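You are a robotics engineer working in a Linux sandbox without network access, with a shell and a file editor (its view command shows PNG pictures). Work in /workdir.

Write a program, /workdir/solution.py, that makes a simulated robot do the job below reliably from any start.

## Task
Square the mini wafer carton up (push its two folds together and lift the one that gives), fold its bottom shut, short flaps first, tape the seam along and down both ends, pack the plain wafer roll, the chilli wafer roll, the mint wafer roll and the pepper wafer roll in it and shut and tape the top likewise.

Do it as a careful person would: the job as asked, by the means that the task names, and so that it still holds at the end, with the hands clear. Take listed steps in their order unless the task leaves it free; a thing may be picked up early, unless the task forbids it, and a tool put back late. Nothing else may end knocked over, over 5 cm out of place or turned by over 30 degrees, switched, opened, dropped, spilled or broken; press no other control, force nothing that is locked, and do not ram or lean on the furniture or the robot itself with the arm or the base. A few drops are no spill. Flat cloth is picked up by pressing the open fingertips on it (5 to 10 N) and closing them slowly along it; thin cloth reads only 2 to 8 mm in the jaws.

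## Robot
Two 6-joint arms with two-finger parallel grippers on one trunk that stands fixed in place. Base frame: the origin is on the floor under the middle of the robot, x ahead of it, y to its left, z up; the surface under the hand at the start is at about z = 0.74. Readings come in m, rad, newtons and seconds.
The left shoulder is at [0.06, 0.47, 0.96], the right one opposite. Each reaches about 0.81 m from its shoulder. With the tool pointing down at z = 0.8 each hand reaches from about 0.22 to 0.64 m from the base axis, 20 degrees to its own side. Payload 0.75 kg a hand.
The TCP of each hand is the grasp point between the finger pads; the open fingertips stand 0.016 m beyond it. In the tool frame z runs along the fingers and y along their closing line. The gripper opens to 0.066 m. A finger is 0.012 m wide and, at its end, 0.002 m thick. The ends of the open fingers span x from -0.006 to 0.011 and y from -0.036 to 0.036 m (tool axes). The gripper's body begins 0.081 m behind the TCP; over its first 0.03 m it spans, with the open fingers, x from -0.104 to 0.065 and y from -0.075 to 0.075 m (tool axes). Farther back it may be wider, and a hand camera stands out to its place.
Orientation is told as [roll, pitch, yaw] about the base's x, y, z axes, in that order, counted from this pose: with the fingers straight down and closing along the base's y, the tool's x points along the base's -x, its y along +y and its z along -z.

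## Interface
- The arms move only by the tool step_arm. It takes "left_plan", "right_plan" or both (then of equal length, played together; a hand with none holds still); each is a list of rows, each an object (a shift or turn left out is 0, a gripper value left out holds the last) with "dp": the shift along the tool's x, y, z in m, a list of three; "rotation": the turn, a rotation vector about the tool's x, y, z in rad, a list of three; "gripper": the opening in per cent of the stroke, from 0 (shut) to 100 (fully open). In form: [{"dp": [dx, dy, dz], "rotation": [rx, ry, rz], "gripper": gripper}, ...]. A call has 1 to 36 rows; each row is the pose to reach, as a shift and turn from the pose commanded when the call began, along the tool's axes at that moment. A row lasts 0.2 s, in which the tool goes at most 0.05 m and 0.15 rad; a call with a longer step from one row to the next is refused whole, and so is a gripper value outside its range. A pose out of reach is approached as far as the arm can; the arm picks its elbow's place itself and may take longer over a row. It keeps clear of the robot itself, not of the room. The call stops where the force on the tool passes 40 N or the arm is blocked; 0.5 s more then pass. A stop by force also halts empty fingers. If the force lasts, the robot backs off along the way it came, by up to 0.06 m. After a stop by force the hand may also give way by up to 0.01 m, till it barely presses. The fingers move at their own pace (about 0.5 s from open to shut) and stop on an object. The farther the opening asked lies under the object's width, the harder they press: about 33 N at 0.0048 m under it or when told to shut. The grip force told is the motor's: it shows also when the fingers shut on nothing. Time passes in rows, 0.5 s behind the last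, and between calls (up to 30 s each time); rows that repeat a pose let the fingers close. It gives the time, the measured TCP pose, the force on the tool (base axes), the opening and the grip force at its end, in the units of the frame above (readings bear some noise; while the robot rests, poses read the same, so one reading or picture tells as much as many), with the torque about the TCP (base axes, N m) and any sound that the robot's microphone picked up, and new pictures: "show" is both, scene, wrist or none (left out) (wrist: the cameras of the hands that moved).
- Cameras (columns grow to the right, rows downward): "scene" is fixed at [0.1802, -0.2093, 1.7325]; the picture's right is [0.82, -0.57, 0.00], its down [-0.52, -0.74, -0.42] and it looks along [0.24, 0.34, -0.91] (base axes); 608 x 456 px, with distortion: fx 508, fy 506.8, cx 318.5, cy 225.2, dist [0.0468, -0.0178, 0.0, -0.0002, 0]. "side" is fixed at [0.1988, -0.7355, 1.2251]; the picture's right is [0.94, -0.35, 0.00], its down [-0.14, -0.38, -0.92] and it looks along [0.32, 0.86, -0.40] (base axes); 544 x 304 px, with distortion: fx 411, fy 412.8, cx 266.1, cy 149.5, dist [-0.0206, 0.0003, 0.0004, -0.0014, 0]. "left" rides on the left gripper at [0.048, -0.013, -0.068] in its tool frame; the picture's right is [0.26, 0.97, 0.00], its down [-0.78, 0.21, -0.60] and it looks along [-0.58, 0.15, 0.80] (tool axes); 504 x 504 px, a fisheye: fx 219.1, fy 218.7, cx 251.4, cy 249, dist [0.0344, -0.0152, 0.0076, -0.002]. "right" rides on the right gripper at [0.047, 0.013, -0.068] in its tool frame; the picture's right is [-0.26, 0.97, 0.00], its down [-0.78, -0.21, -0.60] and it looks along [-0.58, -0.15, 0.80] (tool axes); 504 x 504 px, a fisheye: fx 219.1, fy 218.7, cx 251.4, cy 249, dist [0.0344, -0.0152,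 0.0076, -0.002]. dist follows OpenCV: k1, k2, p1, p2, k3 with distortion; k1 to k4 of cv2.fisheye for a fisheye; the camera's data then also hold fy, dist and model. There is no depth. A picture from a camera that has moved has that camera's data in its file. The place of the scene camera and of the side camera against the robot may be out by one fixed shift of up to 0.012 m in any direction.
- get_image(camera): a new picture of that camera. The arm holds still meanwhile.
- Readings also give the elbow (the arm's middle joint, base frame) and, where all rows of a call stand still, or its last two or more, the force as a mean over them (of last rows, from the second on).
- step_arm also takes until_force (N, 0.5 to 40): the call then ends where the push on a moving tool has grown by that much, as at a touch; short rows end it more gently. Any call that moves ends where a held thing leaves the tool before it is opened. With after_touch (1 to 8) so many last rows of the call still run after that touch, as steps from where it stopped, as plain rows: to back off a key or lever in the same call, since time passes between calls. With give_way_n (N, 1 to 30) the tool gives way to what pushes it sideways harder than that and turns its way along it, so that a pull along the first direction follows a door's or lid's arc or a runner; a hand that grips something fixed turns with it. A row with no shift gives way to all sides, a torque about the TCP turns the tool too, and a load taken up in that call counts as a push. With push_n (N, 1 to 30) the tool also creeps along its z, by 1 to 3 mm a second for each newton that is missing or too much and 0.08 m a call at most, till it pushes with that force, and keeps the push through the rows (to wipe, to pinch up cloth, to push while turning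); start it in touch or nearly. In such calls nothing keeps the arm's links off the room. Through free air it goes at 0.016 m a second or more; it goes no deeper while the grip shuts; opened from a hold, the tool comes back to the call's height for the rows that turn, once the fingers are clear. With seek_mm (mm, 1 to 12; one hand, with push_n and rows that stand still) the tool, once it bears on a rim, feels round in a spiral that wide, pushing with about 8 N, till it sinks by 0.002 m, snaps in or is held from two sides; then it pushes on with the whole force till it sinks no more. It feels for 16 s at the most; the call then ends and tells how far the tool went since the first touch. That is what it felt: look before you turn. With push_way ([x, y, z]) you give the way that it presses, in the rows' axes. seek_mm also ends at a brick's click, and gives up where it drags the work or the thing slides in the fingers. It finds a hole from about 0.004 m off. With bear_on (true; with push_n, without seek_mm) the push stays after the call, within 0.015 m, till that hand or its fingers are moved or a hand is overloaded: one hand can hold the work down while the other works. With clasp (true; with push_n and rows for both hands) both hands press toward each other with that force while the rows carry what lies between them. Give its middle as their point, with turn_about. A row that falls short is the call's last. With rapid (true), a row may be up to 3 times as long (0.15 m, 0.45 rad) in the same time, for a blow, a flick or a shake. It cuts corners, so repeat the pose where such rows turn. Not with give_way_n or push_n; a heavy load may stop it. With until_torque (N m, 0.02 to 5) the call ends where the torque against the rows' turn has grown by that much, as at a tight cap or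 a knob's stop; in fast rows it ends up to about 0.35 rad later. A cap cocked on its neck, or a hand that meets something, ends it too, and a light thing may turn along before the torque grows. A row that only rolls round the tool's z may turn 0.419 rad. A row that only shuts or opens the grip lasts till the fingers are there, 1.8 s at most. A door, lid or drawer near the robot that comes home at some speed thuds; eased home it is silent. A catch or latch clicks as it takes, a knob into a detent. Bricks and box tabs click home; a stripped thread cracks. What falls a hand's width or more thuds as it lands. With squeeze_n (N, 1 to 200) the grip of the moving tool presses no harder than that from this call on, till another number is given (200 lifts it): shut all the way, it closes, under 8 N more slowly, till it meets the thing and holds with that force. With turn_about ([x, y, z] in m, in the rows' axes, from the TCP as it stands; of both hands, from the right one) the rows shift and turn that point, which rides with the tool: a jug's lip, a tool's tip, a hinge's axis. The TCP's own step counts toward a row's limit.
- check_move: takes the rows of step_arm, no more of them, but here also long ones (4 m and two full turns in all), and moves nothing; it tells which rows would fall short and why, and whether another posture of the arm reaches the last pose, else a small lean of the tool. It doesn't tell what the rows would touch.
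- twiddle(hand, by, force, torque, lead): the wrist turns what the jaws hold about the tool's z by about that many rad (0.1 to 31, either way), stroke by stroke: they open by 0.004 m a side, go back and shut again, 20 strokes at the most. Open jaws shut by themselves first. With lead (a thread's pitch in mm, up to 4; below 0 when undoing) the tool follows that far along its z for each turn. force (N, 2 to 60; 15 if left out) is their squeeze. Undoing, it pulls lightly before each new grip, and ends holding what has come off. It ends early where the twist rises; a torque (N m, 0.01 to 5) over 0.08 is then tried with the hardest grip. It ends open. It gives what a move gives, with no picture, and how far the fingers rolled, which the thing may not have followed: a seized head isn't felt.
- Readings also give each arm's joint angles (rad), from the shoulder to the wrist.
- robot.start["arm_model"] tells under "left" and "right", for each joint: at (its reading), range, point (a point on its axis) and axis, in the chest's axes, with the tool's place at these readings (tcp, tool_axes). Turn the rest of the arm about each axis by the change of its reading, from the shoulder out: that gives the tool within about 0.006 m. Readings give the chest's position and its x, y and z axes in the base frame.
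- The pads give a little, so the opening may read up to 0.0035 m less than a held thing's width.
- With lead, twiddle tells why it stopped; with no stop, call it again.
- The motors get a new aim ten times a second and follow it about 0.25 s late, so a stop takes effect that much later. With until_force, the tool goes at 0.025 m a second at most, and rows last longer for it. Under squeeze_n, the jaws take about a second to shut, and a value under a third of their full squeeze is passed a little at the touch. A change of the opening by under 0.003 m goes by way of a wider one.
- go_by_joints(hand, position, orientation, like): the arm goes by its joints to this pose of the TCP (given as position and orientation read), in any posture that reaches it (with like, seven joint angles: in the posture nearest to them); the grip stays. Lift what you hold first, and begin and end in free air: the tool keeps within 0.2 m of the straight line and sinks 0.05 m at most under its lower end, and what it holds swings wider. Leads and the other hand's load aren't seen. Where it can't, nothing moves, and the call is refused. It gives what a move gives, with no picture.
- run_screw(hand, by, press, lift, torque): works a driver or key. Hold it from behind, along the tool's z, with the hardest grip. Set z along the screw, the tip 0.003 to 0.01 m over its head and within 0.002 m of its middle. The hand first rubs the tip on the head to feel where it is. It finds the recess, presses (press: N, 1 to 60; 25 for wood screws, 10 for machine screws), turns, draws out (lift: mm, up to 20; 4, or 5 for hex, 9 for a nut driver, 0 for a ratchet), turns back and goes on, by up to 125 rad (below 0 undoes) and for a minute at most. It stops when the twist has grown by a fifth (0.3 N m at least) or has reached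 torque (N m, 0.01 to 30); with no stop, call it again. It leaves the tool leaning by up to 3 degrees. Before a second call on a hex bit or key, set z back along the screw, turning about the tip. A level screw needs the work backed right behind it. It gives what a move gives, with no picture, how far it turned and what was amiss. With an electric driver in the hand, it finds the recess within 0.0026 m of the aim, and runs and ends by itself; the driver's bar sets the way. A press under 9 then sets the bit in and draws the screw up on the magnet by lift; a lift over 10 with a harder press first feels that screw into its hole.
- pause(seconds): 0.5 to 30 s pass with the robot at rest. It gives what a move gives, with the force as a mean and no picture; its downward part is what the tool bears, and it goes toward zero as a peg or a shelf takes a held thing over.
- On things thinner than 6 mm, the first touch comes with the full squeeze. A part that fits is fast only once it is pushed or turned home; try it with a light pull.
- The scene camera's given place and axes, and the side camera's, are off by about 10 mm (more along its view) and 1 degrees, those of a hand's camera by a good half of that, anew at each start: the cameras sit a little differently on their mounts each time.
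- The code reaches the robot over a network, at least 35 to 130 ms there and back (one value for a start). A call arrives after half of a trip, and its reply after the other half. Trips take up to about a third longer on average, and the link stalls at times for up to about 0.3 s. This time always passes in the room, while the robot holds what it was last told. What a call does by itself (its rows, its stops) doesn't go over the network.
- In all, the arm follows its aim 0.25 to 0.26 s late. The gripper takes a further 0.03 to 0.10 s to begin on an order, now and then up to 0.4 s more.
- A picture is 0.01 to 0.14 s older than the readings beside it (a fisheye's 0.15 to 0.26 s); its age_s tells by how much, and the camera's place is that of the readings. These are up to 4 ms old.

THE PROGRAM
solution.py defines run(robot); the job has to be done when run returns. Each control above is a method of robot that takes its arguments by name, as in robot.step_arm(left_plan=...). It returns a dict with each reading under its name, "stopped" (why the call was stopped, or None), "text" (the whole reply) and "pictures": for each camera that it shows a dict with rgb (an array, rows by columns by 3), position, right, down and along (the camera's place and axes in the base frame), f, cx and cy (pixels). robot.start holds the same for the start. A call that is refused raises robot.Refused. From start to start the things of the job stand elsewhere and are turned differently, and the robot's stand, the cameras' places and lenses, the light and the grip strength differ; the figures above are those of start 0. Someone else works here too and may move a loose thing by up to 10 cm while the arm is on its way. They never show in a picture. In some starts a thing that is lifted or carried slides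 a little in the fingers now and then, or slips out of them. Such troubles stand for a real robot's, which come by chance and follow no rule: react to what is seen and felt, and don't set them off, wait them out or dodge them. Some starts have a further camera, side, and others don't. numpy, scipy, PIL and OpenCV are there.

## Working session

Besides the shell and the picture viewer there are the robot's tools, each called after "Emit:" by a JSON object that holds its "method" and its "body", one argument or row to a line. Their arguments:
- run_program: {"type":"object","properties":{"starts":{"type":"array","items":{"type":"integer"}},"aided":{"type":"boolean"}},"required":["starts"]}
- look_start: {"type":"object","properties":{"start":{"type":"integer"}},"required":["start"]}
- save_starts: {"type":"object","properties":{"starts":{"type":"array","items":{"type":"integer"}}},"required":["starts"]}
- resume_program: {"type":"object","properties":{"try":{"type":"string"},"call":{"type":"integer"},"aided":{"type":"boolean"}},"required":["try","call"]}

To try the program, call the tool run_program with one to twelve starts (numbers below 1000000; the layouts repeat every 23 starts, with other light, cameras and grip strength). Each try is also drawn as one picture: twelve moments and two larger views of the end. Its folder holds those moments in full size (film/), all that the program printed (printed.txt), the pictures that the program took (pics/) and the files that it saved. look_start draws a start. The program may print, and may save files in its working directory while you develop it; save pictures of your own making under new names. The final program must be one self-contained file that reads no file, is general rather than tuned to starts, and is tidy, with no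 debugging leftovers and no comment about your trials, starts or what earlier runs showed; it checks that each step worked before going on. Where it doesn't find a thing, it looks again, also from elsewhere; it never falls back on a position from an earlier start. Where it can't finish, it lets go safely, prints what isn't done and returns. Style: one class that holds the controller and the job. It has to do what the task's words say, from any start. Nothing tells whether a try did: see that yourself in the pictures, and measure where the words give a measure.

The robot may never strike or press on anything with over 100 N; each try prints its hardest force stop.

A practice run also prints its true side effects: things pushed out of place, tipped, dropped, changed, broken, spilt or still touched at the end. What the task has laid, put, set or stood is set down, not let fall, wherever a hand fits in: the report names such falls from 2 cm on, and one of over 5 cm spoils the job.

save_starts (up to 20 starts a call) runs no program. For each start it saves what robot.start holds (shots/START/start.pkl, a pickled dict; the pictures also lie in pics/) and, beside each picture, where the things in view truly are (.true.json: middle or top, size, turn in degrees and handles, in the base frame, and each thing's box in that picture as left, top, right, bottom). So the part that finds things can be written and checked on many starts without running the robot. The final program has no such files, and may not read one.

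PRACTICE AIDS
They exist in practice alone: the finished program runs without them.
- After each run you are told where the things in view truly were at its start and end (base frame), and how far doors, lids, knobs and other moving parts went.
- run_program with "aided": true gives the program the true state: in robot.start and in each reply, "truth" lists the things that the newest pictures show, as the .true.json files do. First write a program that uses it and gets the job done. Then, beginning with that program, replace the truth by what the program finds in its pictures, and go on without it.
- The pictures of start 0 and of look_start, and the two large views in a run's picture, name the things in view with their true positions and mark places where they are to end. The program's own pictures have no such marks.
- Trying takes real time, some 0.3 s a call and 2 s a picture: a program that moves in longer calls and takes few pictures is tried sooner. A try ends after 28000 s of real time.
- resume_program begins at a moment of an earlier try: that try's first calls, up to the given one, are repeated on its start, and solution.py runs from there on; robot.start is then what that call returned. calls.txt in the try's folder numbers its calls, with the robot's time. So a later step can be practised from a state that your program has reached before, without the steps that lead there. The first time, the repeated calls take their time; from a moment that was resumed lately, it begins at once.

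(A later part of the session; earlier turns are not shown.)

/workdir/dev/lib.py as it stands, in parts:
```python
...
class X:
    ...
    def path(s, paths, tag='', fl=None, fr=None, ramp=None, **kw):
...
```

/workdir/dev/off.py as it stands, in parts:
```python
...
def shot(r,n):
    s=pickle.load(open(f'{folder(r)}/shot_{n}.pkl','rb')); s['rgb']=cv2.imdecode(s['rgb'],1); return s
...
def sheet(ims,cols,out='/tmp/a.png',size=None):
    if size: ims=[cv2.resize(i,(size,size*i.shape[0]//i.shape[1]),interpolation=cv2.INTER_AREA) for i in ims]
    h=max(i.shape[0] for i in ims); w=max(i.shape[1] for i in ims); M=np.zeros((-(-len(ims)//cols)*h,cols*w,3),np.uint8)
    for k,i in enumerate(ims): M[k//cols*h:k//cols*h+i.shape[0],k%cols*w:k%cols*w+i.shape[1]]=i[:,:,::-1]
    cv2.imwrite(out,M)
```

```bash
cd /workdir && cat src/1_motion.py src/2_vision.py
```

```text
class CartonJob:
    """The arms' controller, the vision and the job. A step that fails raises RuntimeError."""

    def __init__(self, robot):
        self.robot = robot
        self.reply = robot.start
        self.offset = {hand: np.zeros(6) for hand in HANDS}
        self.sent, self.aim, self.joints, self.way, self.push, self.anchored = {}, {}, {}, {}, {}, {}
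        self.told_mount = {}
        for hand in HANDS:
            self.take_over(hand)
            position, axes = self.read_pose(hand)
            place, view = self.told_camera(robot.start['pictures'][hand])
            self.told_mount[hand] = axes.T @ (place - position), axes.T @ view
        self.mount = dict(self.told_mount)
        self.white = {}
        self.load = {hand: np.zeros((0, 3)) for hand in HANDS}
        self.sounds = ''
        self.leaflet_foot = 0.62
        self.box = None
        self.gun = None
        self.rolls = {}

    # ------------------------------------------------------------------ moving the arms

    def read_pose(self, hand):
        axes = Rotation.from_euler('xyz', self.reply[hand + '_orientation']).as_matrix() @ TOOL_DOWN
        return np.array(self.reply[hand + '_position']), axes

    def read_joints(self, hand):
        return np.delete(np.array(self.reply[hand + '_joint angles']), 2)

    def pose(self, hand):
        """Where the tool truly is."""
        return forward(hand, self.read_joints(hand) + self.offset[hand])

    def gap(self, hand):
        return self.reply[hand + '_finger_gap']

    def take_over(self, hand):
        """Go on from where the arm stands; its command is unknown until it next goes by its joints."""
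        self.sent[hand], self.aim[hand] = self.read_pose(hand), self.pose(hand)
        self.joints[hand] = self.read_joints(hand)
        self.way[hand], self.push[hand], self.anchored[hand] = np.zeros(6), np.zeros(3), False

    def solve(self, hand, pose, near=None, margin=0.0):
        """The joint readings that truly put the tool at a pose, or None if it is out of reach."""
        q = inverse(hand, pose, None if near is None else near + self.offset[hand])
        if q is None:
            return None
        q = q - self.offset[hand]
        return q if min((q - JOINT_LOW).min(), (JOINT_HIGH - q).min()) >= margin else None

    def call(self, control, **arguments):
        try:
            self.reply = getattr(self.robot, control)(**arguments)
        except self.robot.Refused as refusal:
            raise RuntimeError(f'the robot refused a move ({refusal})') from refusal
        self.sounds += ' '.join(line for line in self.reply['text'].split('\n') if 'heard' in line)

    def commands(self, hand, track, push, rise):
        """For each row: the command that makes up for the joints' lag and adds the push, and the arm's state."""
        q, way, rows = self.joints[hand], self.way[hand], []
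        for k, row in enumerate(track):
            goal = self.solve(hand, row, q)
            if goal is None or np.abs(goal - q).max() > 0.8:
                raise RuntimeError(f'the {hand} arm does not reach {np.round(row[0], 3)}')
            way, q = np.clip(way + (goal - q) / 0.002, -1, 1), goal
            force = self.push[hand] + (push - self.push[hand]) * min(1, (k + 1) / rise)
            give = jacobian(hand, q)[:3].T @ force / JOINT_STIFFNESS if force.any() else 0
            rows.append((forward(hand, q + joint_lag(q, way) + give), row[:2], q, way, row[2]))
        return rows

    def play(self, tracks, push=None, rise=None, hold=1, **options):
        """Run one list of rows for each hand. `push` (a force for each hand) builds up over `rise` rows and stays."""
        count = max(map(len, tracks.values()))
        push = {hand: np.array((push or {}).get(hand, self.push[hand]), float) for hand in tracks}
        plans = {hand: self.commands(hand, track + track[-1:] * (count + hold - len(track)), push[hand], rise or count)
                 for hand, track in tracks.items()}
        rows, last = [], dict(self.sent)
        for k in range(count + hold):
            spans = np.array([distance(last[hand], plan[k][0]) for hand, plan in plans.items()])
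            pieces = max(1, math.ceil((spans / (0.049, 0.147)).max()))
            lines = {hand: between(last[hand], plan[k][0], pieces) for hand, plan in plans.items()}
            rows += [{hand: (lines[hand][j], *plans[hand][k][1:]) for hand in plans} for j in range(pieces)]
            last = {hand: plan[k][0] for hand, plan in plans.items()}
        self.push.update(push)
        for first in range(0, len(rows), 36):
            chunk, arguments = rows[first:first + 36], dict(options)
            for hand in plans:
                position, axes = self.sent[hand]
                arguments[hand + '_plan'] = [
                    {'dp': (axes.T @ (command[0] - position)).tolist(),
                     'rotation': rotation_vector(axes.T @ command[1]).tolist(),
                     **({} if gap is None else {'gripper': float(np.clip(100 * gap / STROKE, 0, 100))})}
                    for command, *_, gap in (row[hand] for row in chunk)]
            self.call('step_arm', **arguments)
            for hand in plans:
                self.sent[hand], self.aim[hand], self.joints[hand], self.way[hand] = chunk[-1][hand][:4]
            if self.reply['stopped']:
                for hand in plans:
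                    self.take_over(hand)
                raise RuntimeError(self.reply['stopped'])

    def move(self, goals, speed=0.025, spin=0.1, rows=1, **options):
        """Straight lines through one row, or a list of rows, for each hand; `speed` and `spin` are per row."""
        goals = {hand: goal if isinstance(goal, list) else [goal] for hand, goal in goals.items()}
        tracks, last = {hand: [] for hand in goals}, dict(self.aim)
        for k in range(max(map(len, goals.values()))):
            leg = {hand: goal[min(k, len(goal) - 1)] for hand, goal in goals.items()}
            spans = np.array([distance(last[hand], row) for hand, row in leg.items()])
            count = max(rows, math.ceil((spans / (speed, spin)).max() - 1e-6))
            for hand, row in leg.items():
                tracks[hand] += [(*pose, row[2]) for pose in between(last[hand], row, count)]
            last = leg
        self.play(tracks, **options)

    def shift(self, shifts, **options):
        self.move({hand: (self.aim[hand][0] + by, self.aim[hand][1], None) for hand, by in shifts.items()}, **options)

    def sweep(self, row_at, keys, rows, hands=HANDS, **options):
        """Follow `row_at(hand, *key)` while the key glides through `keys`, in `rows` rows from each to the next."""
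        keys = np.array(keys, float)
        steps = [a + (b - a) * k / rows for a, b in zip(keys, keys[1:]) for k in range(1, rows + 1)]
        self.play({hand: [row_at(hand, *key) for key in [keys[0]] + steps] for hand in hands}, **options)

    def grip(self, hand, gap, **options):
        self.play({hand: [(*self.aim[hand], gap)]}, hold=3, **options)

    def clearance(self, hand, pose):
        """How far a hand and its load keep from the table's things, the deck, the leaflet and the other hand."""
        points = pose[0] + np.vstack([HAND_HULL, self.load[hand]]) @ pose[1].T
        x, _, z = points.T
        other = self.aim['left' if hand == 'right' else 'right']
        room = [z - 0.8, np.maximum(x - 0.165, z - 0.835), (self.leaflet_foot - x) * sin(60) + (z - TABLE) * cos(60),
                np.linalg.norm(points - other[0] + other[1][:, 2] * 0.08, axis=1) - 0.11]
        if self.box is not None:
            centre, axes = self.box_frame(self.box)
            corners = (np.vstack(self.box_slabs(self.box)) - centre) @ axes
            local = (points - centre) @ axes
            room.append(np.maximum(corners.min(axis=0) - local, local - corners.max(axis=0)).max(axis=1))
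        return np.array([part.min() for part in room])

    def route(self, hand, goal):
        """Joint postures that lead to the goal's through free air."""
        start = self.joints[hand]

        def room(q):
            return self.clearance(hand, forward(hand, q + self.offset[hand]))

        def free(a, b):
            needed = np.minimum(0.025, np.minimum(room(a), room(b)) - 0.003)
            shares = np.linspace(0, 1, 3 + int(np.abs(b - a).max() / 0.05))[1:-1]
            return all((room(a + (b - a) * share) >= needed).all() for share in shares)

        def raised(q, height):
            position, axes = forward(hand, q + self.offset[hand])
            lifted = self.solve(hand, (position + Z * height, axes), q, 0.02)
            return q - [0, 2 * height, 0, 0, 0, 0] if lifted is None else lifted

        rest = self.solve(hand, self.rest_pose(hand))
        detours = [[]] + [[raised(start, a), raised(goal, b)][(a == 0):2 - (b == 0)] for a, b in (
            (0, 0.05), (0.05, 0), (0.05, 0.05), (0, 0.11), (0.11, 0), (0.11, 0.11), (0.18, 0.18))]
        detours += [[rest], [raised(start, 0.08), rest, raised(goal, 0.08)], [raised(start, 0.2), rest, raised(goal, 0.2)]]
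        for detour in detours:
            stops = [start, *detour, goal]
            if all(free(a, b) for a, b in zip(stops, stops[1:])):
                return stops
        raise RuntimeError(f'the {hand} arm finds no free way')

    def travel(self, goals, hold=1):
        """Go through free air to a row for each hand."""
        tracks = {}
        for hand, row in goals.items():
            goal = self.solve(hand, row)
            if goal is None:
                raise RuntimeError(f'the {hand} arm does not reach {np.round(row[0], 3)}')
            stops, tracks[hand] = self.route(hand, goal), []
            for a, b in zip(stops, stops[1:]):
                shift, swing = distance(forward(hand, a), forward(hand, b))
                count = math.ceil(max(shift / 0.04, swing / 0.13, np.abs(b - a).max() / 0.17, 1))
                tracks[hand] += [(*forward(hand, a + (b - a) * k / count + self.offset[hand]), row[2])
                                 for k in range(1, count + 1)]
        self.play(tracks, push={hand: self.push[hand] * bool(len(self.load[hand])) for hand in goals}, hold=hold)
        for hand in goals:
            if not self.anchored[hand]:
                q = self.joints[hand]
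                position, axes = self.sent[hand] = forward(hand, q + joint_lag(q, self.way[hand]))
                self.call('go_by_joints', hand=hand, position=position.tolist(), like=np.insert(q, 2, 0).tolist(),
                          orientation=Rotation.from_matrix(axes @ TOOL_DOWN).as_euler('xyz').tolist())
                self.anchored[hand] = not self.reply['stopped']

    @staticmethod
    def rest_pose(hand, gap=None):
        return np.array([0.3, SIDE[hand] * 0.42, 1.05]), TOOL_DOWN, gap

    # ------------------------------------------------------------------ cameras and calibration

    @staticmethod
    def told_camera(picture):
        axes = np.column_stack([picture['right'], picture['down'], picture['along']])
        return np.array(picture['position']), Rotation.from_matrix(axes).as_matrix()

    def snap(self, hand):
        """A picture from a hand's camera, with the joint readings at which it was taken."""
        picture = self.robot.get_image(camera=hand)['pictures'][hand]
        place, view = self.told_camera(picture)
        axes = view @ self.told_mount[hand][1].T
        q = inverse(hand, (place - axes @ self.told_mount[hand][0], axes), self.read_joints(hand))
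        return {**picture, 'hand': hand, 'q': self.read_joints(hand) if q is None else q}

    def camera(self, shot):
        """Where the camera of a shot truly was."""
        hand = shot['hand']
        position, axes = forward(hand, shot['q'] + self.offset[hand])
        return position + axes @ self.mount[hand][0], axes @ self.mount[hand][1]

    def pixels(self, shot, points):
        place, view = self.camera(shot)
        x, y, z = np.moveaxis((points - place) @ view, -1, 0)
        radius = np.hypot(x, y) + 1e-9
        angle = np.arctan2(radius, z)
        bent = angle * np.polyval([*shot['dist'][::-1], 1], angle ** 2)
        scale = np.where(angle < 1.3, bent, 9) / radius
        return ((shot['f'] * x * scale + shot['cx']).astype(np.float32),
                (shot['fy'] * y * scale + shot['cy']).astype(np.float32))

    def sample(self, shot, points):
        """The colours that a shot shows at a grid of points."""
        return cv2.remap(np.ascontiguousarray(shot['rgb']), *self.pixels(shot, points), cv2.INTER_LINEAR)

    @staticmethod
    def grid(origin, across, down, width, height):
        columns, rows = np.meshgrid(np.arange(width), np.arange(height))
        return origin + columns[..., None] * across + rows[..., None] * down

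    def features(self, shot, plane):
        """Marks in a shot that is flattened onto a plane: their spots, descriptors, places and rays."""
        grey = cv2.cvtColor(self.sample(shot, self.grid(*plane)), cv2.COLOR_RGB2GRAY)
        block = np.ones((9, 9), np.uint8)
        lit = cv2.erode((cv2.morphologyEx(grey, cv2.MORPH_CLOSE, block) > 60).astype(np.uint8), block)
        sift = cv2.SIFT_create(contrastThreshold=0.03)
        marks = list({mark.pt: mark for mark in sift.detect(grey, lit) if mark.size < 14}.values())
        if len(marks) < 10:
            return None
        for mark in marks:
            mark.angle = 0
        marks, codes = sift.compute(grey, marks)
        spots = np.array([mark.pt for mark in marks]) - 0.25
        places = plane[0] + spots @ np.array(plane[1:3])
        place, view = self.camera(shot)
        rays = (places - place) @ view
        return spots, np.sqrt(codes / (codes.sum(axis=1, keepdims=True) + 1)), places, \
            rays / np.linalg.norm(rays, axis=1, keepdims=True)

    @staticmethod
    def matches(a, b):
        likeness = a[1] @ b[1].T * (np.linalg.norm(a[0][:, None] - b[0], axis=2) < 80)
        first, second = np.arange(len(likeness)), likeness.argmax(axis=1)
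        best, mutual = likeness[first, second], likeness.argmax(axis=0)[second] == first
        likeness[first, second] = 0
        good = mutual & (best > 0.88) & (1 - best < 0.6 * (1 - likeness.max(axis=1)))
        if good.sum() < 10:
            return []
        first, second = first[good], second[good]
        agree = cv2.findHomography(a[0][first], b[0][second], cv2.RANSAC, 3.0)[1].ravel() > 0
        return list(zip(first[agree], second[agree])) if agree.sum() >= 10 else []

    def landmarks(self, shots):
        """Marks on the table and the leaflet that three or more shots show: (shot, landmark, ray) and places."""
        slope = X * cos(60) + Z * sin(60)
        planes = [(np.array([0.68, 0.42, 0.75]), -Y / 1000, -X / 1000, 880, 520),
                  (np.array([0.67, 0.35, TABLE]) + slope * 0.34, -Y / 1000, -slope / 1000, 700, 380)]
        sightings, places = [], []
        for plane in planes:
            found = {k: marks for k, shot in enumerate(shots) if (marks := self.features(shot, plane))}
            groups = {}
            for m in found:
                for n in (n for n in found if n < m):
                    for i, j in self.matches(found[m], found[n]):
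                        group = groups.get((m, i), frozenset([(m, i)])) | groups.get((n, j), frozenset([(n, j)]))
                        groups.update(dict.fromkeys(group, group))
            for group in set(groups.values()):
                if len(group) >= 3 and len({k for k, _ in group}) == len(group):
                    sightings += [(k, len(places), *found[k][3][i]) for k, i in group]
                    places.append(np.median([found[k][2][i] for k, i in group], axis=0))
        return np.array(sightings), np.array(places)

    def adjust(self, shots, sightings, places):
        """Fit the joints' offsets and the cameras' mounts to the sightings. Gives their errors and the places."""
        seen_in, landmark, rays = sightings[:, 0].astype(int), sightings[:, 1].astype(int), sightings[:, 2:]
        spread = np.array(([0.02] * 3 + [0.05] * 3 + [0.004] * 3 + [0.008] * 3) * 2
                          + ([0.0004] * 3 + [0.001] * 3) * len(shots))
        state = np.zeros(len(spread))

        def blocks(values, columns, count):
            return sparse.bsr_matrix((values, columns, np.arange(len(values) + 1)),
                                     shape=(3 * len(values), values.shape[2] * count)).tocsr()

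        def adopt():
            for hand, values in zip(HANDS, state[:24].reshape(2, 12)):
                self.offset[hand] = values[:6].copy()
                self.mount[hand] = self.told_mount[hand][0] + values[6:9], rotation(values[9:]) @ self.told_mount[hand][1]

        for tolerance in (0.1, 0.05, 0.02, 0.01, 0.005, 0.003, 0.003, 0.003, 0.003):
            adopt()
            chain = np.hstack([np.zeros((6 * len(shots), 24)), np.eye(6 * len(shots))])
            eyes, views = [], []
            for k, (shot, jitter) in enumerate(zip(shots, state[24:].reshape(-1, 6))):
                hand, (place, view) = shot['hand'], self.camera(shot)
                q = shot['q'] + self.offset[hand]
                (position, axes), joints = forward(hand, q), jacobian(hand, q)
                joints[:3] += np.cross(joints[3:].T, place - position).T
                column = 12 * HANDS.index(hand)
                chain[6 * k:6 * k + 6, column:column + 12] = np.hstack([joints, np.kron(np.eye(2), axes)])
                eyes.append(place + jitter[:3])
                views.append(rotation(jitter[3:]) @ view)
            seen = np.einsum('nij,nj->ni', np.array(views)[seen_in], rays)
            toward = places[landmark] - np.array(eyes)[seen_in]
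            reach = np.linalg.norm(toward, axis=1, keepdims=True)
            toward /= reach
            errors = np.linalg.norm(toward - seen, axis=1)
            weight = 500 / np.sqrt(1 + (errors / tolerance) ** 2)[:, None, None]
            by_place = weight * (np.eye(3) - toward[:, :, None] * toward[:, None, :]) / reach[:, :, None]
            by_camera = np.concatenate([-by_place, weight * np.cross(np.eye(3), seen[:, None])], axis=2)
            miss = (weight[:, 0] * (toward - seen)).ravel()
            cameras, points = blocks(by_camera, seen_in, len(shots)), blocks(by_place, landmark, len(places))
            firmness = np.tile(np.eye(3) * 400, (len(places), 1, 1))
            np.add.at(firmness, landmark, np.einsum('nki,nkj->nij', by_place, by_place))
            slack = blocks(np.linalg.inv(firmness), np.arange(len(places)), len(places))
            link = cameras.T @ points
            normal = chain.T @ (cameras.T @ cameras - link @ slack @ link.T).toarray() @ chain
            slope = chain.T @ (cameras.T @ miss - link @ (slack @ (points.T @ miss)))
            step = -np.linalg.solve(normal + np.diag(spread ** -2), slope + state / spread ** 2)
            state += step
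            places = places - (slack @ (points.T @ miss + link.T @ (chain @ step))).reshape(-1, 3)
        adopt()
        return errors, places

    def calibrate(self):
        """Learn how far the joints' readings and the cameras' told places are off, from views of the table."""
        shots = []
        self.travel({hand: self.rest_pose(hand, STROKE) for hand in HANDS})
        for hand in HANDS:
            for posture in CALIBRATION_POSTURES:
                self.travel({hand: (*forward(hand, posture), None)})
                shots.append(self.snap(hand))
            self.travel({hand: self.rest_pose(hand)})
            table = np.vstack([self.sample(shot, self.grid(np.array([0.2, -0.4, TABLE]), X / 100, Y / 100, 42, 80))
                               for shot in shots if shot['hand'] == hand]).reshape(-1, 3)
            tints = -np.diff(np.log(table[table.min(axis=1) > 70] + 8.0), axis=1)
            white = np.zeros(2)
            for width in (0.25, 0.15, 0.08):
                white = np.median(tints[np.linalg.norm(tints - white, axis=1) < width], axis=0)
            self.white[hand] = white
        sightings, places = self.landmarks(shots)
        if len(sightings) < 400:
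            raise RuntimeError('too few landmarks to calibrate on')
        errors, places = self.adjust(shots, sightings, places)
        for hand in HANDS:
            self.aim[hand] = forward(hand, self.joints[hand] + self.offset[hand])
        agreeing = np.bincount(sightings[errors < 0.006, 0].astype(int), minlength=len(shots))
        if (errors < 0.006).mean() < 0.85 or (agreeing.reshape(2, -1) >= 15).sum(axis=1).min() < 5:
            raise RuntimeError('the calibration views disagree')
        leaflet = places[(places[:, 0] > 0.6) & (places[:, 2] > 0.81) & (np.abs(places[:, 1]) < 0.2)]
        if len(leaflet) > 20:
            self.leaflet_foot = np.percentile(leaflet[:, 0] - (leaflet[:, 2] - TABLE) * cos(60) / sin(60), 15)
        return shots

    def look(self, hands, target, reach=0.28, lean=35, bearing=0):
        """Pictures of a spot from each hand's own side, turned round the spot by `bearing`."""
        goals = {}
        for hand in hands:
            for more, out in ((0, 0), (8, 0), (8, 0.04), (16, 0.04), (-15, 0), (24, 0.08), (-30, 0), (30, 0.15)):
                away = heading(SIDE[hand] * (105 + bearing)) * sin(lean + more) + Z * cos(lean + more)
                axes = frame(-away, -X)
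                goals[hand] = target + away * (reach + out) - axes @ self.mount[hand][0], axes, STROKE
                if self.solve(hand, goals[hand], margin=0.1) is not None \
                        and self.clearance(hand, goals[hand])[[0, 1, 2, -1]].min() > 0.02:
                    break
        self.travel(goals)
        return [self.snap(hand) for hand in hands]
```

```bash
cd /workdir && cat dev/b.py dev/harness.py dev/off.py dev/x.py dev/m.py; ls runs | tail -20; ls runs/064_start0
```

```text
#!/usr/bin/env python3
"""b.py exp.py [run_folder_prefix call]: solution.py = src + harness + exp;  b.py: the clean program"""
import sys,glob,base64,zlib,subprocess,os
src=''.join(open(f).read() for f in sorted(glob.glob('/workdir/src/*.py')))
if len(sys.argv)>1:
    blob=''
    if len(sys.argv)>2:
        run=glob.glob(f'/workdir/runs/{sys.argv[2]}*')[0]; blob=base64.b64encode(zlib.compress(open(f'{run}/state_{sys.argv[3]}.pkl','rb').read())).decode(); print(run)
    src+=open('/workdir/dev/harness.py').read()+open(sys.argv[1]).read()+f'\nBLOB={blob!r}\n'
compile(src,'solution.py','exec'); open('/workdir/solution.py','w').write(src); subprocess.run('date')


# ---- development harness (not part of the final program)
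import pickle, base64, sys, zlib, time, traceback
np.set_printoptions(precision=4, suppress=True, linewidth=170)
fmt = lambda v, k=0: ','.join(f'{a:.{k}f}' for a in np.ravel(v))
class Dev(CartonJob):
    n = 0; verbose = False; T = {}
    def state(self): return {k: v for k, v in self.__dict__.items() if k not in ('robot', 'reply', 'verbose')}
    def mark(self, name=''):
        pickle.dump(self.state(), open(f'state_{self.n}.pkl', 'wb'))
        if name: print(f'== {name} #{self.n} t={self.reply["time"]:.0f}')
    def call(self, control, **a):
        CartonJob.call(self, control, **a); self.n += 1
        self.moved = [h for h in HANDS if h + '_plan' in a]
    def play(self, tracks, **o):
        s0 = len(self.sounds); f = sys._getframe(1)
        while f.f_code.co_name in ('move', 'shift', 'sweep', 'grip', 'play'): f = f.f_back
        who = f.f_code.co_name
        try: CartonJob.play(self, tracks, **o)
        finally:
            L = self.reply; t = f'#{self.n} {who}'
            for h in tracks:
                p, R = self.pose(h); t += f" |{h[0]} {fmt((p+R[:,2]*TIP)*1000)} e={fmt((p-self.aim[h][0])*1000)} F={fmt(L.get(h+'_mean force', L[h+'_wrist_force']))} g={self.gap(h)*1000:.0f}/{L[h+'_finger_force']:.0f}"
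            t += ' ' + self.sounds[s0:][:120] + (' STOP ' + L['stopped'][:70] if L['stopped'] else '')
            open('moves.txt', 'a').write(t + '\n'); self.mark()
            if L['stopped'] or (self.verbose and who != 'travel'): print(t)
    def seen(self, r):
        L = r.get('truth', []); L = L['things'] if isinstance(L, dict) else L
        return {t['name'].replace('mini wafer carton', 'C'): t for t in L}
    def snap(self, hand):
        robot = self.robot; me = self
        class Tap:
            def get_image(s, camera):
                r = robot.get_image(camera=camera); me.T = {**me.T, **me.seen(r)}; me.fresh = me.seen(r); return r
        self.robot = Tap()
        try: shot = CartonJob.snap(self, hand)
        finally: self.robot = robot
        self.n += 1; shot['n'] = self.n; shot['T'] = self.fresh
        pickle.dump({**shot, 'rgb': cv2.imencode('.png', shot['rgb'])[1]}, open(f'shot_{self.n}.pkl', 'wb')); self.mark()
        return shot
    def describe(self, T):
        a = lambda n: f"{T[n]['now']:.0f}" if n in T else '?'
        o = 'wall ' + next((a(k) for k in ('C left wall', 'C right wall', 'C back wall') if k in T), '?')
        for e in ('bottom', 'top'): o += f" {e[:3]} " + '/'.join(a(f'C {w} {e} flap') for w in ('front', 'back', 'left', 'right'))
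        for p, q in (('C', 'C back wall'), ('C left wall', 'C right wall')):
            if p in T and q in T: o += f" c={fmt((np.array(T[p]['centre'])+T[q]['centre'])*500)}"; break
        if 'C' in T: o += f" yaw {T['C']['yaw']:.0f} tilt {T['C']['tilt']}"
        return o
    def truth(self, tag='', cams=('scene', 'side')):
        T = {}
        for c in cams:
            if c in self.cams: T.update(self.seen(self.robot.get_image(camera=c))); self.n += 1
        self.mark(); print(f'#{self.n} {tag}', self.describe(T)); return T
def start(robot):
    j = Dev(robot); j.cams = list(robot.start['pictures'])
    if BLOB: j.__dict__.update(pickle.loads(zlib.decompress(base64.b64decode(BLOB))))
    return j
"""offline use of the program: J(run, call) gives the job with its saved state and a mock robot"""
import glob,pickle,os,numpy as np,cv2
src=''.join(open(f).read() for f in sorted(glob.glob('/workdir/src/*.py')))+open('/workdir/dev/harness.py').read()
open('/tmp/prog.py','w').write(src); exec(compile(src,'/tmp/prog.py','exec'))
def folder(r): return glob.glob(f'/workdir/runs/{r}*')[0]
def shot(r,n):
    s=pickle.load(open(f'{folder(r)}/shot_{n}.pkl','rb')); s['rgb']=cv2.imdecode(s['rgb'],1); return s
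def shotlist(r): return sorted(int(f.split('_')[-1][:-4]) for f in glob.glob(folder(r)+'/shot_*.pkl'))
class Mock:
    class Refused(Exception): pass
    def __init__(s): s.start=pickle.load(open('/workdir/shots/15/start.pkl','rb')); s.rows=0
    def step_arm(s,**k): s.rows+=len(k.get('left_plan',k.get('right_plan',[]))); return s.start
    go_by_joints=pause=step_arm
    def get_image(s,camera): return s.start
def J(r=None,n=None):
    j=CartonJob(Mock())
    if r:
        n=n or max(int(f.split('_')[-1][:-4]) for f in glob.glob(folder(r)+'/state_*.pkl')); j.__dict__.update(pickle.load(open(f'{folder(r)}/state_{n}.pkl','rb')))
    return j
def sheet(ims,cols,out='/tmp/a.png',size=None):
    if size: ims=[cv2.resize(i,(size,size*i.shape[0]//i.shape[1]),interpolation=cv2.INTER_AREA) for i in ims]
    h=max(i.shape[0] for i in ims); w=max(i.shape[1] for i in ims); M=np.zeros((-(-len(ims)//cols)*h,cols*w,3),np.uint8)
    for k,i in enumerate(ims): M[k//cols*h:k//cols*h+i.shape[0],k%cols*w:k%cols*w+i.shape[1]]=i[:,:,::-1]
    cv2.imwrite(out,M)
def run(robot):
    j=start(robot); t=time.time(); adj=j.adjust
    def spy(shots,s,p):
        e,P=adj(shots,s,p); print('n',len(s),'inl %.2f'%(e<0.006).mean(),np.bincount(s[e<0.006,0].astype(int)))
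        k=(P[:,2]<0.76)&(P[:,2]>0.745)&(P[:,0]<0.56)&(abs(P[:,1]+0.09)<0.1); print('label z %.4f'%np.median(P[k,2])); return e,P
    j.adjust=spy; j.state=lambda: {k:v for k,v in Dev.state(j).items() if k not in ('adjust','state')}
    j.calibrate(); del j.adjust,j.state; print([fmt(j.offset[h]*1000) for h in HANDS],j.leaflet_foot,j.white); j.mark('cal')
    j.look(HANDS,np.array([0.4,-0.03,0.75]),0.33)
    for lean,b in ((0,0),(25,60)):
        j.look(['left'],np.array([0.42,0.27,0.75]),0.27,lean,b); j.look(['right'],np.array([0.42,-0.38,0.75]),0.25,lean,b)
#!/usr/bin/env python3
"""m.py out cols scale file[:x0,y0,x1,y1] ..."""
import sys,cv2,numpy as np,os
out,cols,sc=sys.argv[1],int(sys.argv[2]),float(sys.argv[3]); ims=[]
for a in sys.argv[4:]:
    f,_,c=a.partition(':'); im=cv2.imread(f)
    if c: x0,y0,x1,y1=map(int,c.split(',')); im=im[y0:y1,x0:x1]
    im=cv2.resize(im,None,fx=sc,fy=sc,interpolation=cv2.INTER_CUBIC if sc>1 else cv2.INTER_AREA)
    cv2.putText(im,os.path.basename(f)[:-4],(4,16),0,0.5,(0,255,255),1); ims.append(im)
h=max(i.shape[0] for i in ims);w=max(i.shape[1] for i in ims); rows=(len(ims)+cols-1)//cols
M=np.zeros((rows*h,cols*w,3),np.uint8)
for k,i in enumerate(ims): M[(k//cols)*h:(k//cols)*h+i.shape[0],(k%cols)*w:(k%cols)*w+i.shape[1]]=i
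cv2.imwrite(out,M)
052_start15
053_start15
054_start15
055_start15
056_start15
057_start15
058_start15
059_start15
060_start15
061_start15
062_start15
063_start15
063_start2
063_start8
064_start0
064_start1
064_start3
064_start4
064_start5
064_start6
calls.txt
film
film.png
moves.txt
pics
printed.txt
shot_10.pkl
shot_12.pkl
shot_14.pkl
shot_16.pkl
shot_18.pkl
shot_21.pkl
shot_24.pkl
shot_26.pkl
shot_28.pkl
shot_30.pkl
shot_32.pkl
shot_34.pkl
shot_37.pkl
shot_38.pkl
shot_40.pkl
shot_42.pkl
shot_44.pkl
shot_46.pkl
shot_5.pkl
shot_8.pkl
solution.py
state_1.pkl
state_10.pkl
state_11.pkl
state_12.pkl
state_13.pkl
state_14.pkl
state_15.pkl
state_16.pkl
state_17.pkl
state_18.pkl
state_19.pkl
state_20.pkl
state_21.pkl
state_23.pkl
state_24.pkl
state_25.pkl
state_26.pkl
state_27.pkl
state_28.pkl
state_29.pkl
state_30.pkl
state_31.pkl
state_32.pkl
state_33.pkl
state_34.pkl
state_35.pkl
state_36.pkl
state_37.pkl
state_38.pkl
state_39.pkl
state_4.pkl
state_40.pkl
state_41.pkl
state_42.pkl
state_43.pkl
state_44.pkl
state_45.pkl
state_46.pkl
state_5.pkl
state_7.pkl
state_8.pkl
state_9.pkl
```

```bash
cd /workdir && cat > /tmp/a.py <<'E'
import sys; sys.path.insert(0,'dev')
from off import *
sheet([shot('064_start1',n)['rgb'] for n in (37,38,40,42,44,46)],3)
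s=shot('064_start1',37)
for k,v in s['T'].items(): print(k,{a:b for a,b in v.items() if a not in('name',)})
E
python /tmp/a.py
```

```text
C {'centre': [0.432, 0.033, 0.742], 'size': [0.24, 0.081, 0.004], 'yaw': -88.0, 'tilt': 0, 'foot_top_z': [0.74, 0.743]}
plain wafer roll {'centre': [0.285, 0.288, 0.765], 'size': [0.102, 0.052, 0.05], 'yaw': -98.0, 'tilt': 0, 'foot_top_z': [0.74, 0.79]}
C inside {'top': [0.398, 0.031, 0.816], 'size': [0.228, 0.133], 'yaw': -88.0}
chilli wafer roll {'centre': [0.394, 0.282, 0.765], 'size': [0.102, 0.052, 0.05], 'yaw': -91.0, 'tilt': 0, 'foot_top_z': [0.74, 0.79]}
mint wafer roll {'centre': [0.472, 0.322, 0.765], 'size': [0.102, 0.052, 0.05], 'yaw': -102.0, 'tilt': 0, 'foot_top_z': [0.74, 0.79]}
pepper wafer roll {'centre': [0.559, 0.294, 0.765], 'size': [0.102, 0.052, 0.05], 'yaw': -103.0, 'tilt': 0, 'foot_top_z': [0.74, 0.79]}
C right bottom flap {'centre': [0.366, -0.163, 0.744], 'handles': [[0.337, -0.14, 0.743]], 'moves': 'turns', 'axis': [-0.04, 1.0, -0.03], 'pivot': [0.403, -0.161, 0.744], 'now': -0.0, 'shut_open': [90.0, 0.0]}
C back wall {'centre': [0.438, -0.112, 0.751], 'moves': 'turns', 'axis': [-1.0, -0.04, 0.0], 'pivot': [0.442, -0.232, 0.749], 'now': 178.0, 'shut_open': [90.0, 0.0]}
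C back bottom flap {'centre': [0.36, -0.115, 0.751], 'handles': [[0.333, -0.155, 0.751]], 'moves': 'turns', 'axis': [0.04, -1.0, 0.0], 'pivot': [0.397, -0.114, 0.751], 'now': 0.0, 'shut_open': [90.0, 0.0]}
C left wall {'centre': [0.431, 0.08, 0.748], 'moves': 'turns', 'axis': [-1.0, -0.04, 0.0], 'pivot': [0.433, 0.008, 0.749], 'now': 2.0, 'shut_open': [90.0, 0.0]}
C left bottom flap {'centre': [0.357, 0.077, 0.748], 'handles': [[0.329, 0.053, 0.749]], 'moves': 'turns', 'axis': [0.04, -1.0, 0.03], 'pivot': [0.394, 0.079, 0.748], 'now': 0.0, 'shut_open': [90.0, 0.0]}
red tape gun {'centre': [0.434, -0.326, 0.769], 'size': [0.307, 0.125, 0.058], 'yaw': 10.0, 'tilt': 0, 'foot_top_z': [0.74, 0.798], 'handles': [[0.345, -0.359, 0.769]]}
C left top flap {'centre': [0.504, 0.083, 0.748], 'handles': [[0.533, 0.084, 0.748]], 'moves': 'turns', 'axis': [-0.04, 1.0, -0.03], 'pivot': [0.467, 0.082, 0.748], 'now': 0.0, 'shut_open': [90.0, 0.0]}
C back top flap {'centre': [0.515, -0.109, 0.751], 'handles': [[0.544, -0.108, 0.751]], 'moves': 'turns', 'axis': [-0.04, 1.0, 0.0], 'pivot': [0.478, -0.111, 0.751], 'now': 0.0, 'shut_open': [90.0, 0.0]}
C front bottom flap {'centre': [0.355, 0.03, 0.742], 'handles': [[0.325, 0.068, 0.742]], 'moves': 'turns', 'axis': [-0.04, 1.0, 0.0], 'pivot': [0.392, 0.031, 0.742], 'now': 0.0, 'shut_open': [90.0, 0.0]}
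C front top flap {'centre': [0.51, 0.035, 0.742], 'handles': [[0.538, 0.037, 0.742]], 'moves': 'turns', 'axis': [0.04, -1.0, 0.0], 'pivot': [0.473, 0.034, 0.742], 'now': 0.0, 'shut_open': [90.0, 0.0]}
```

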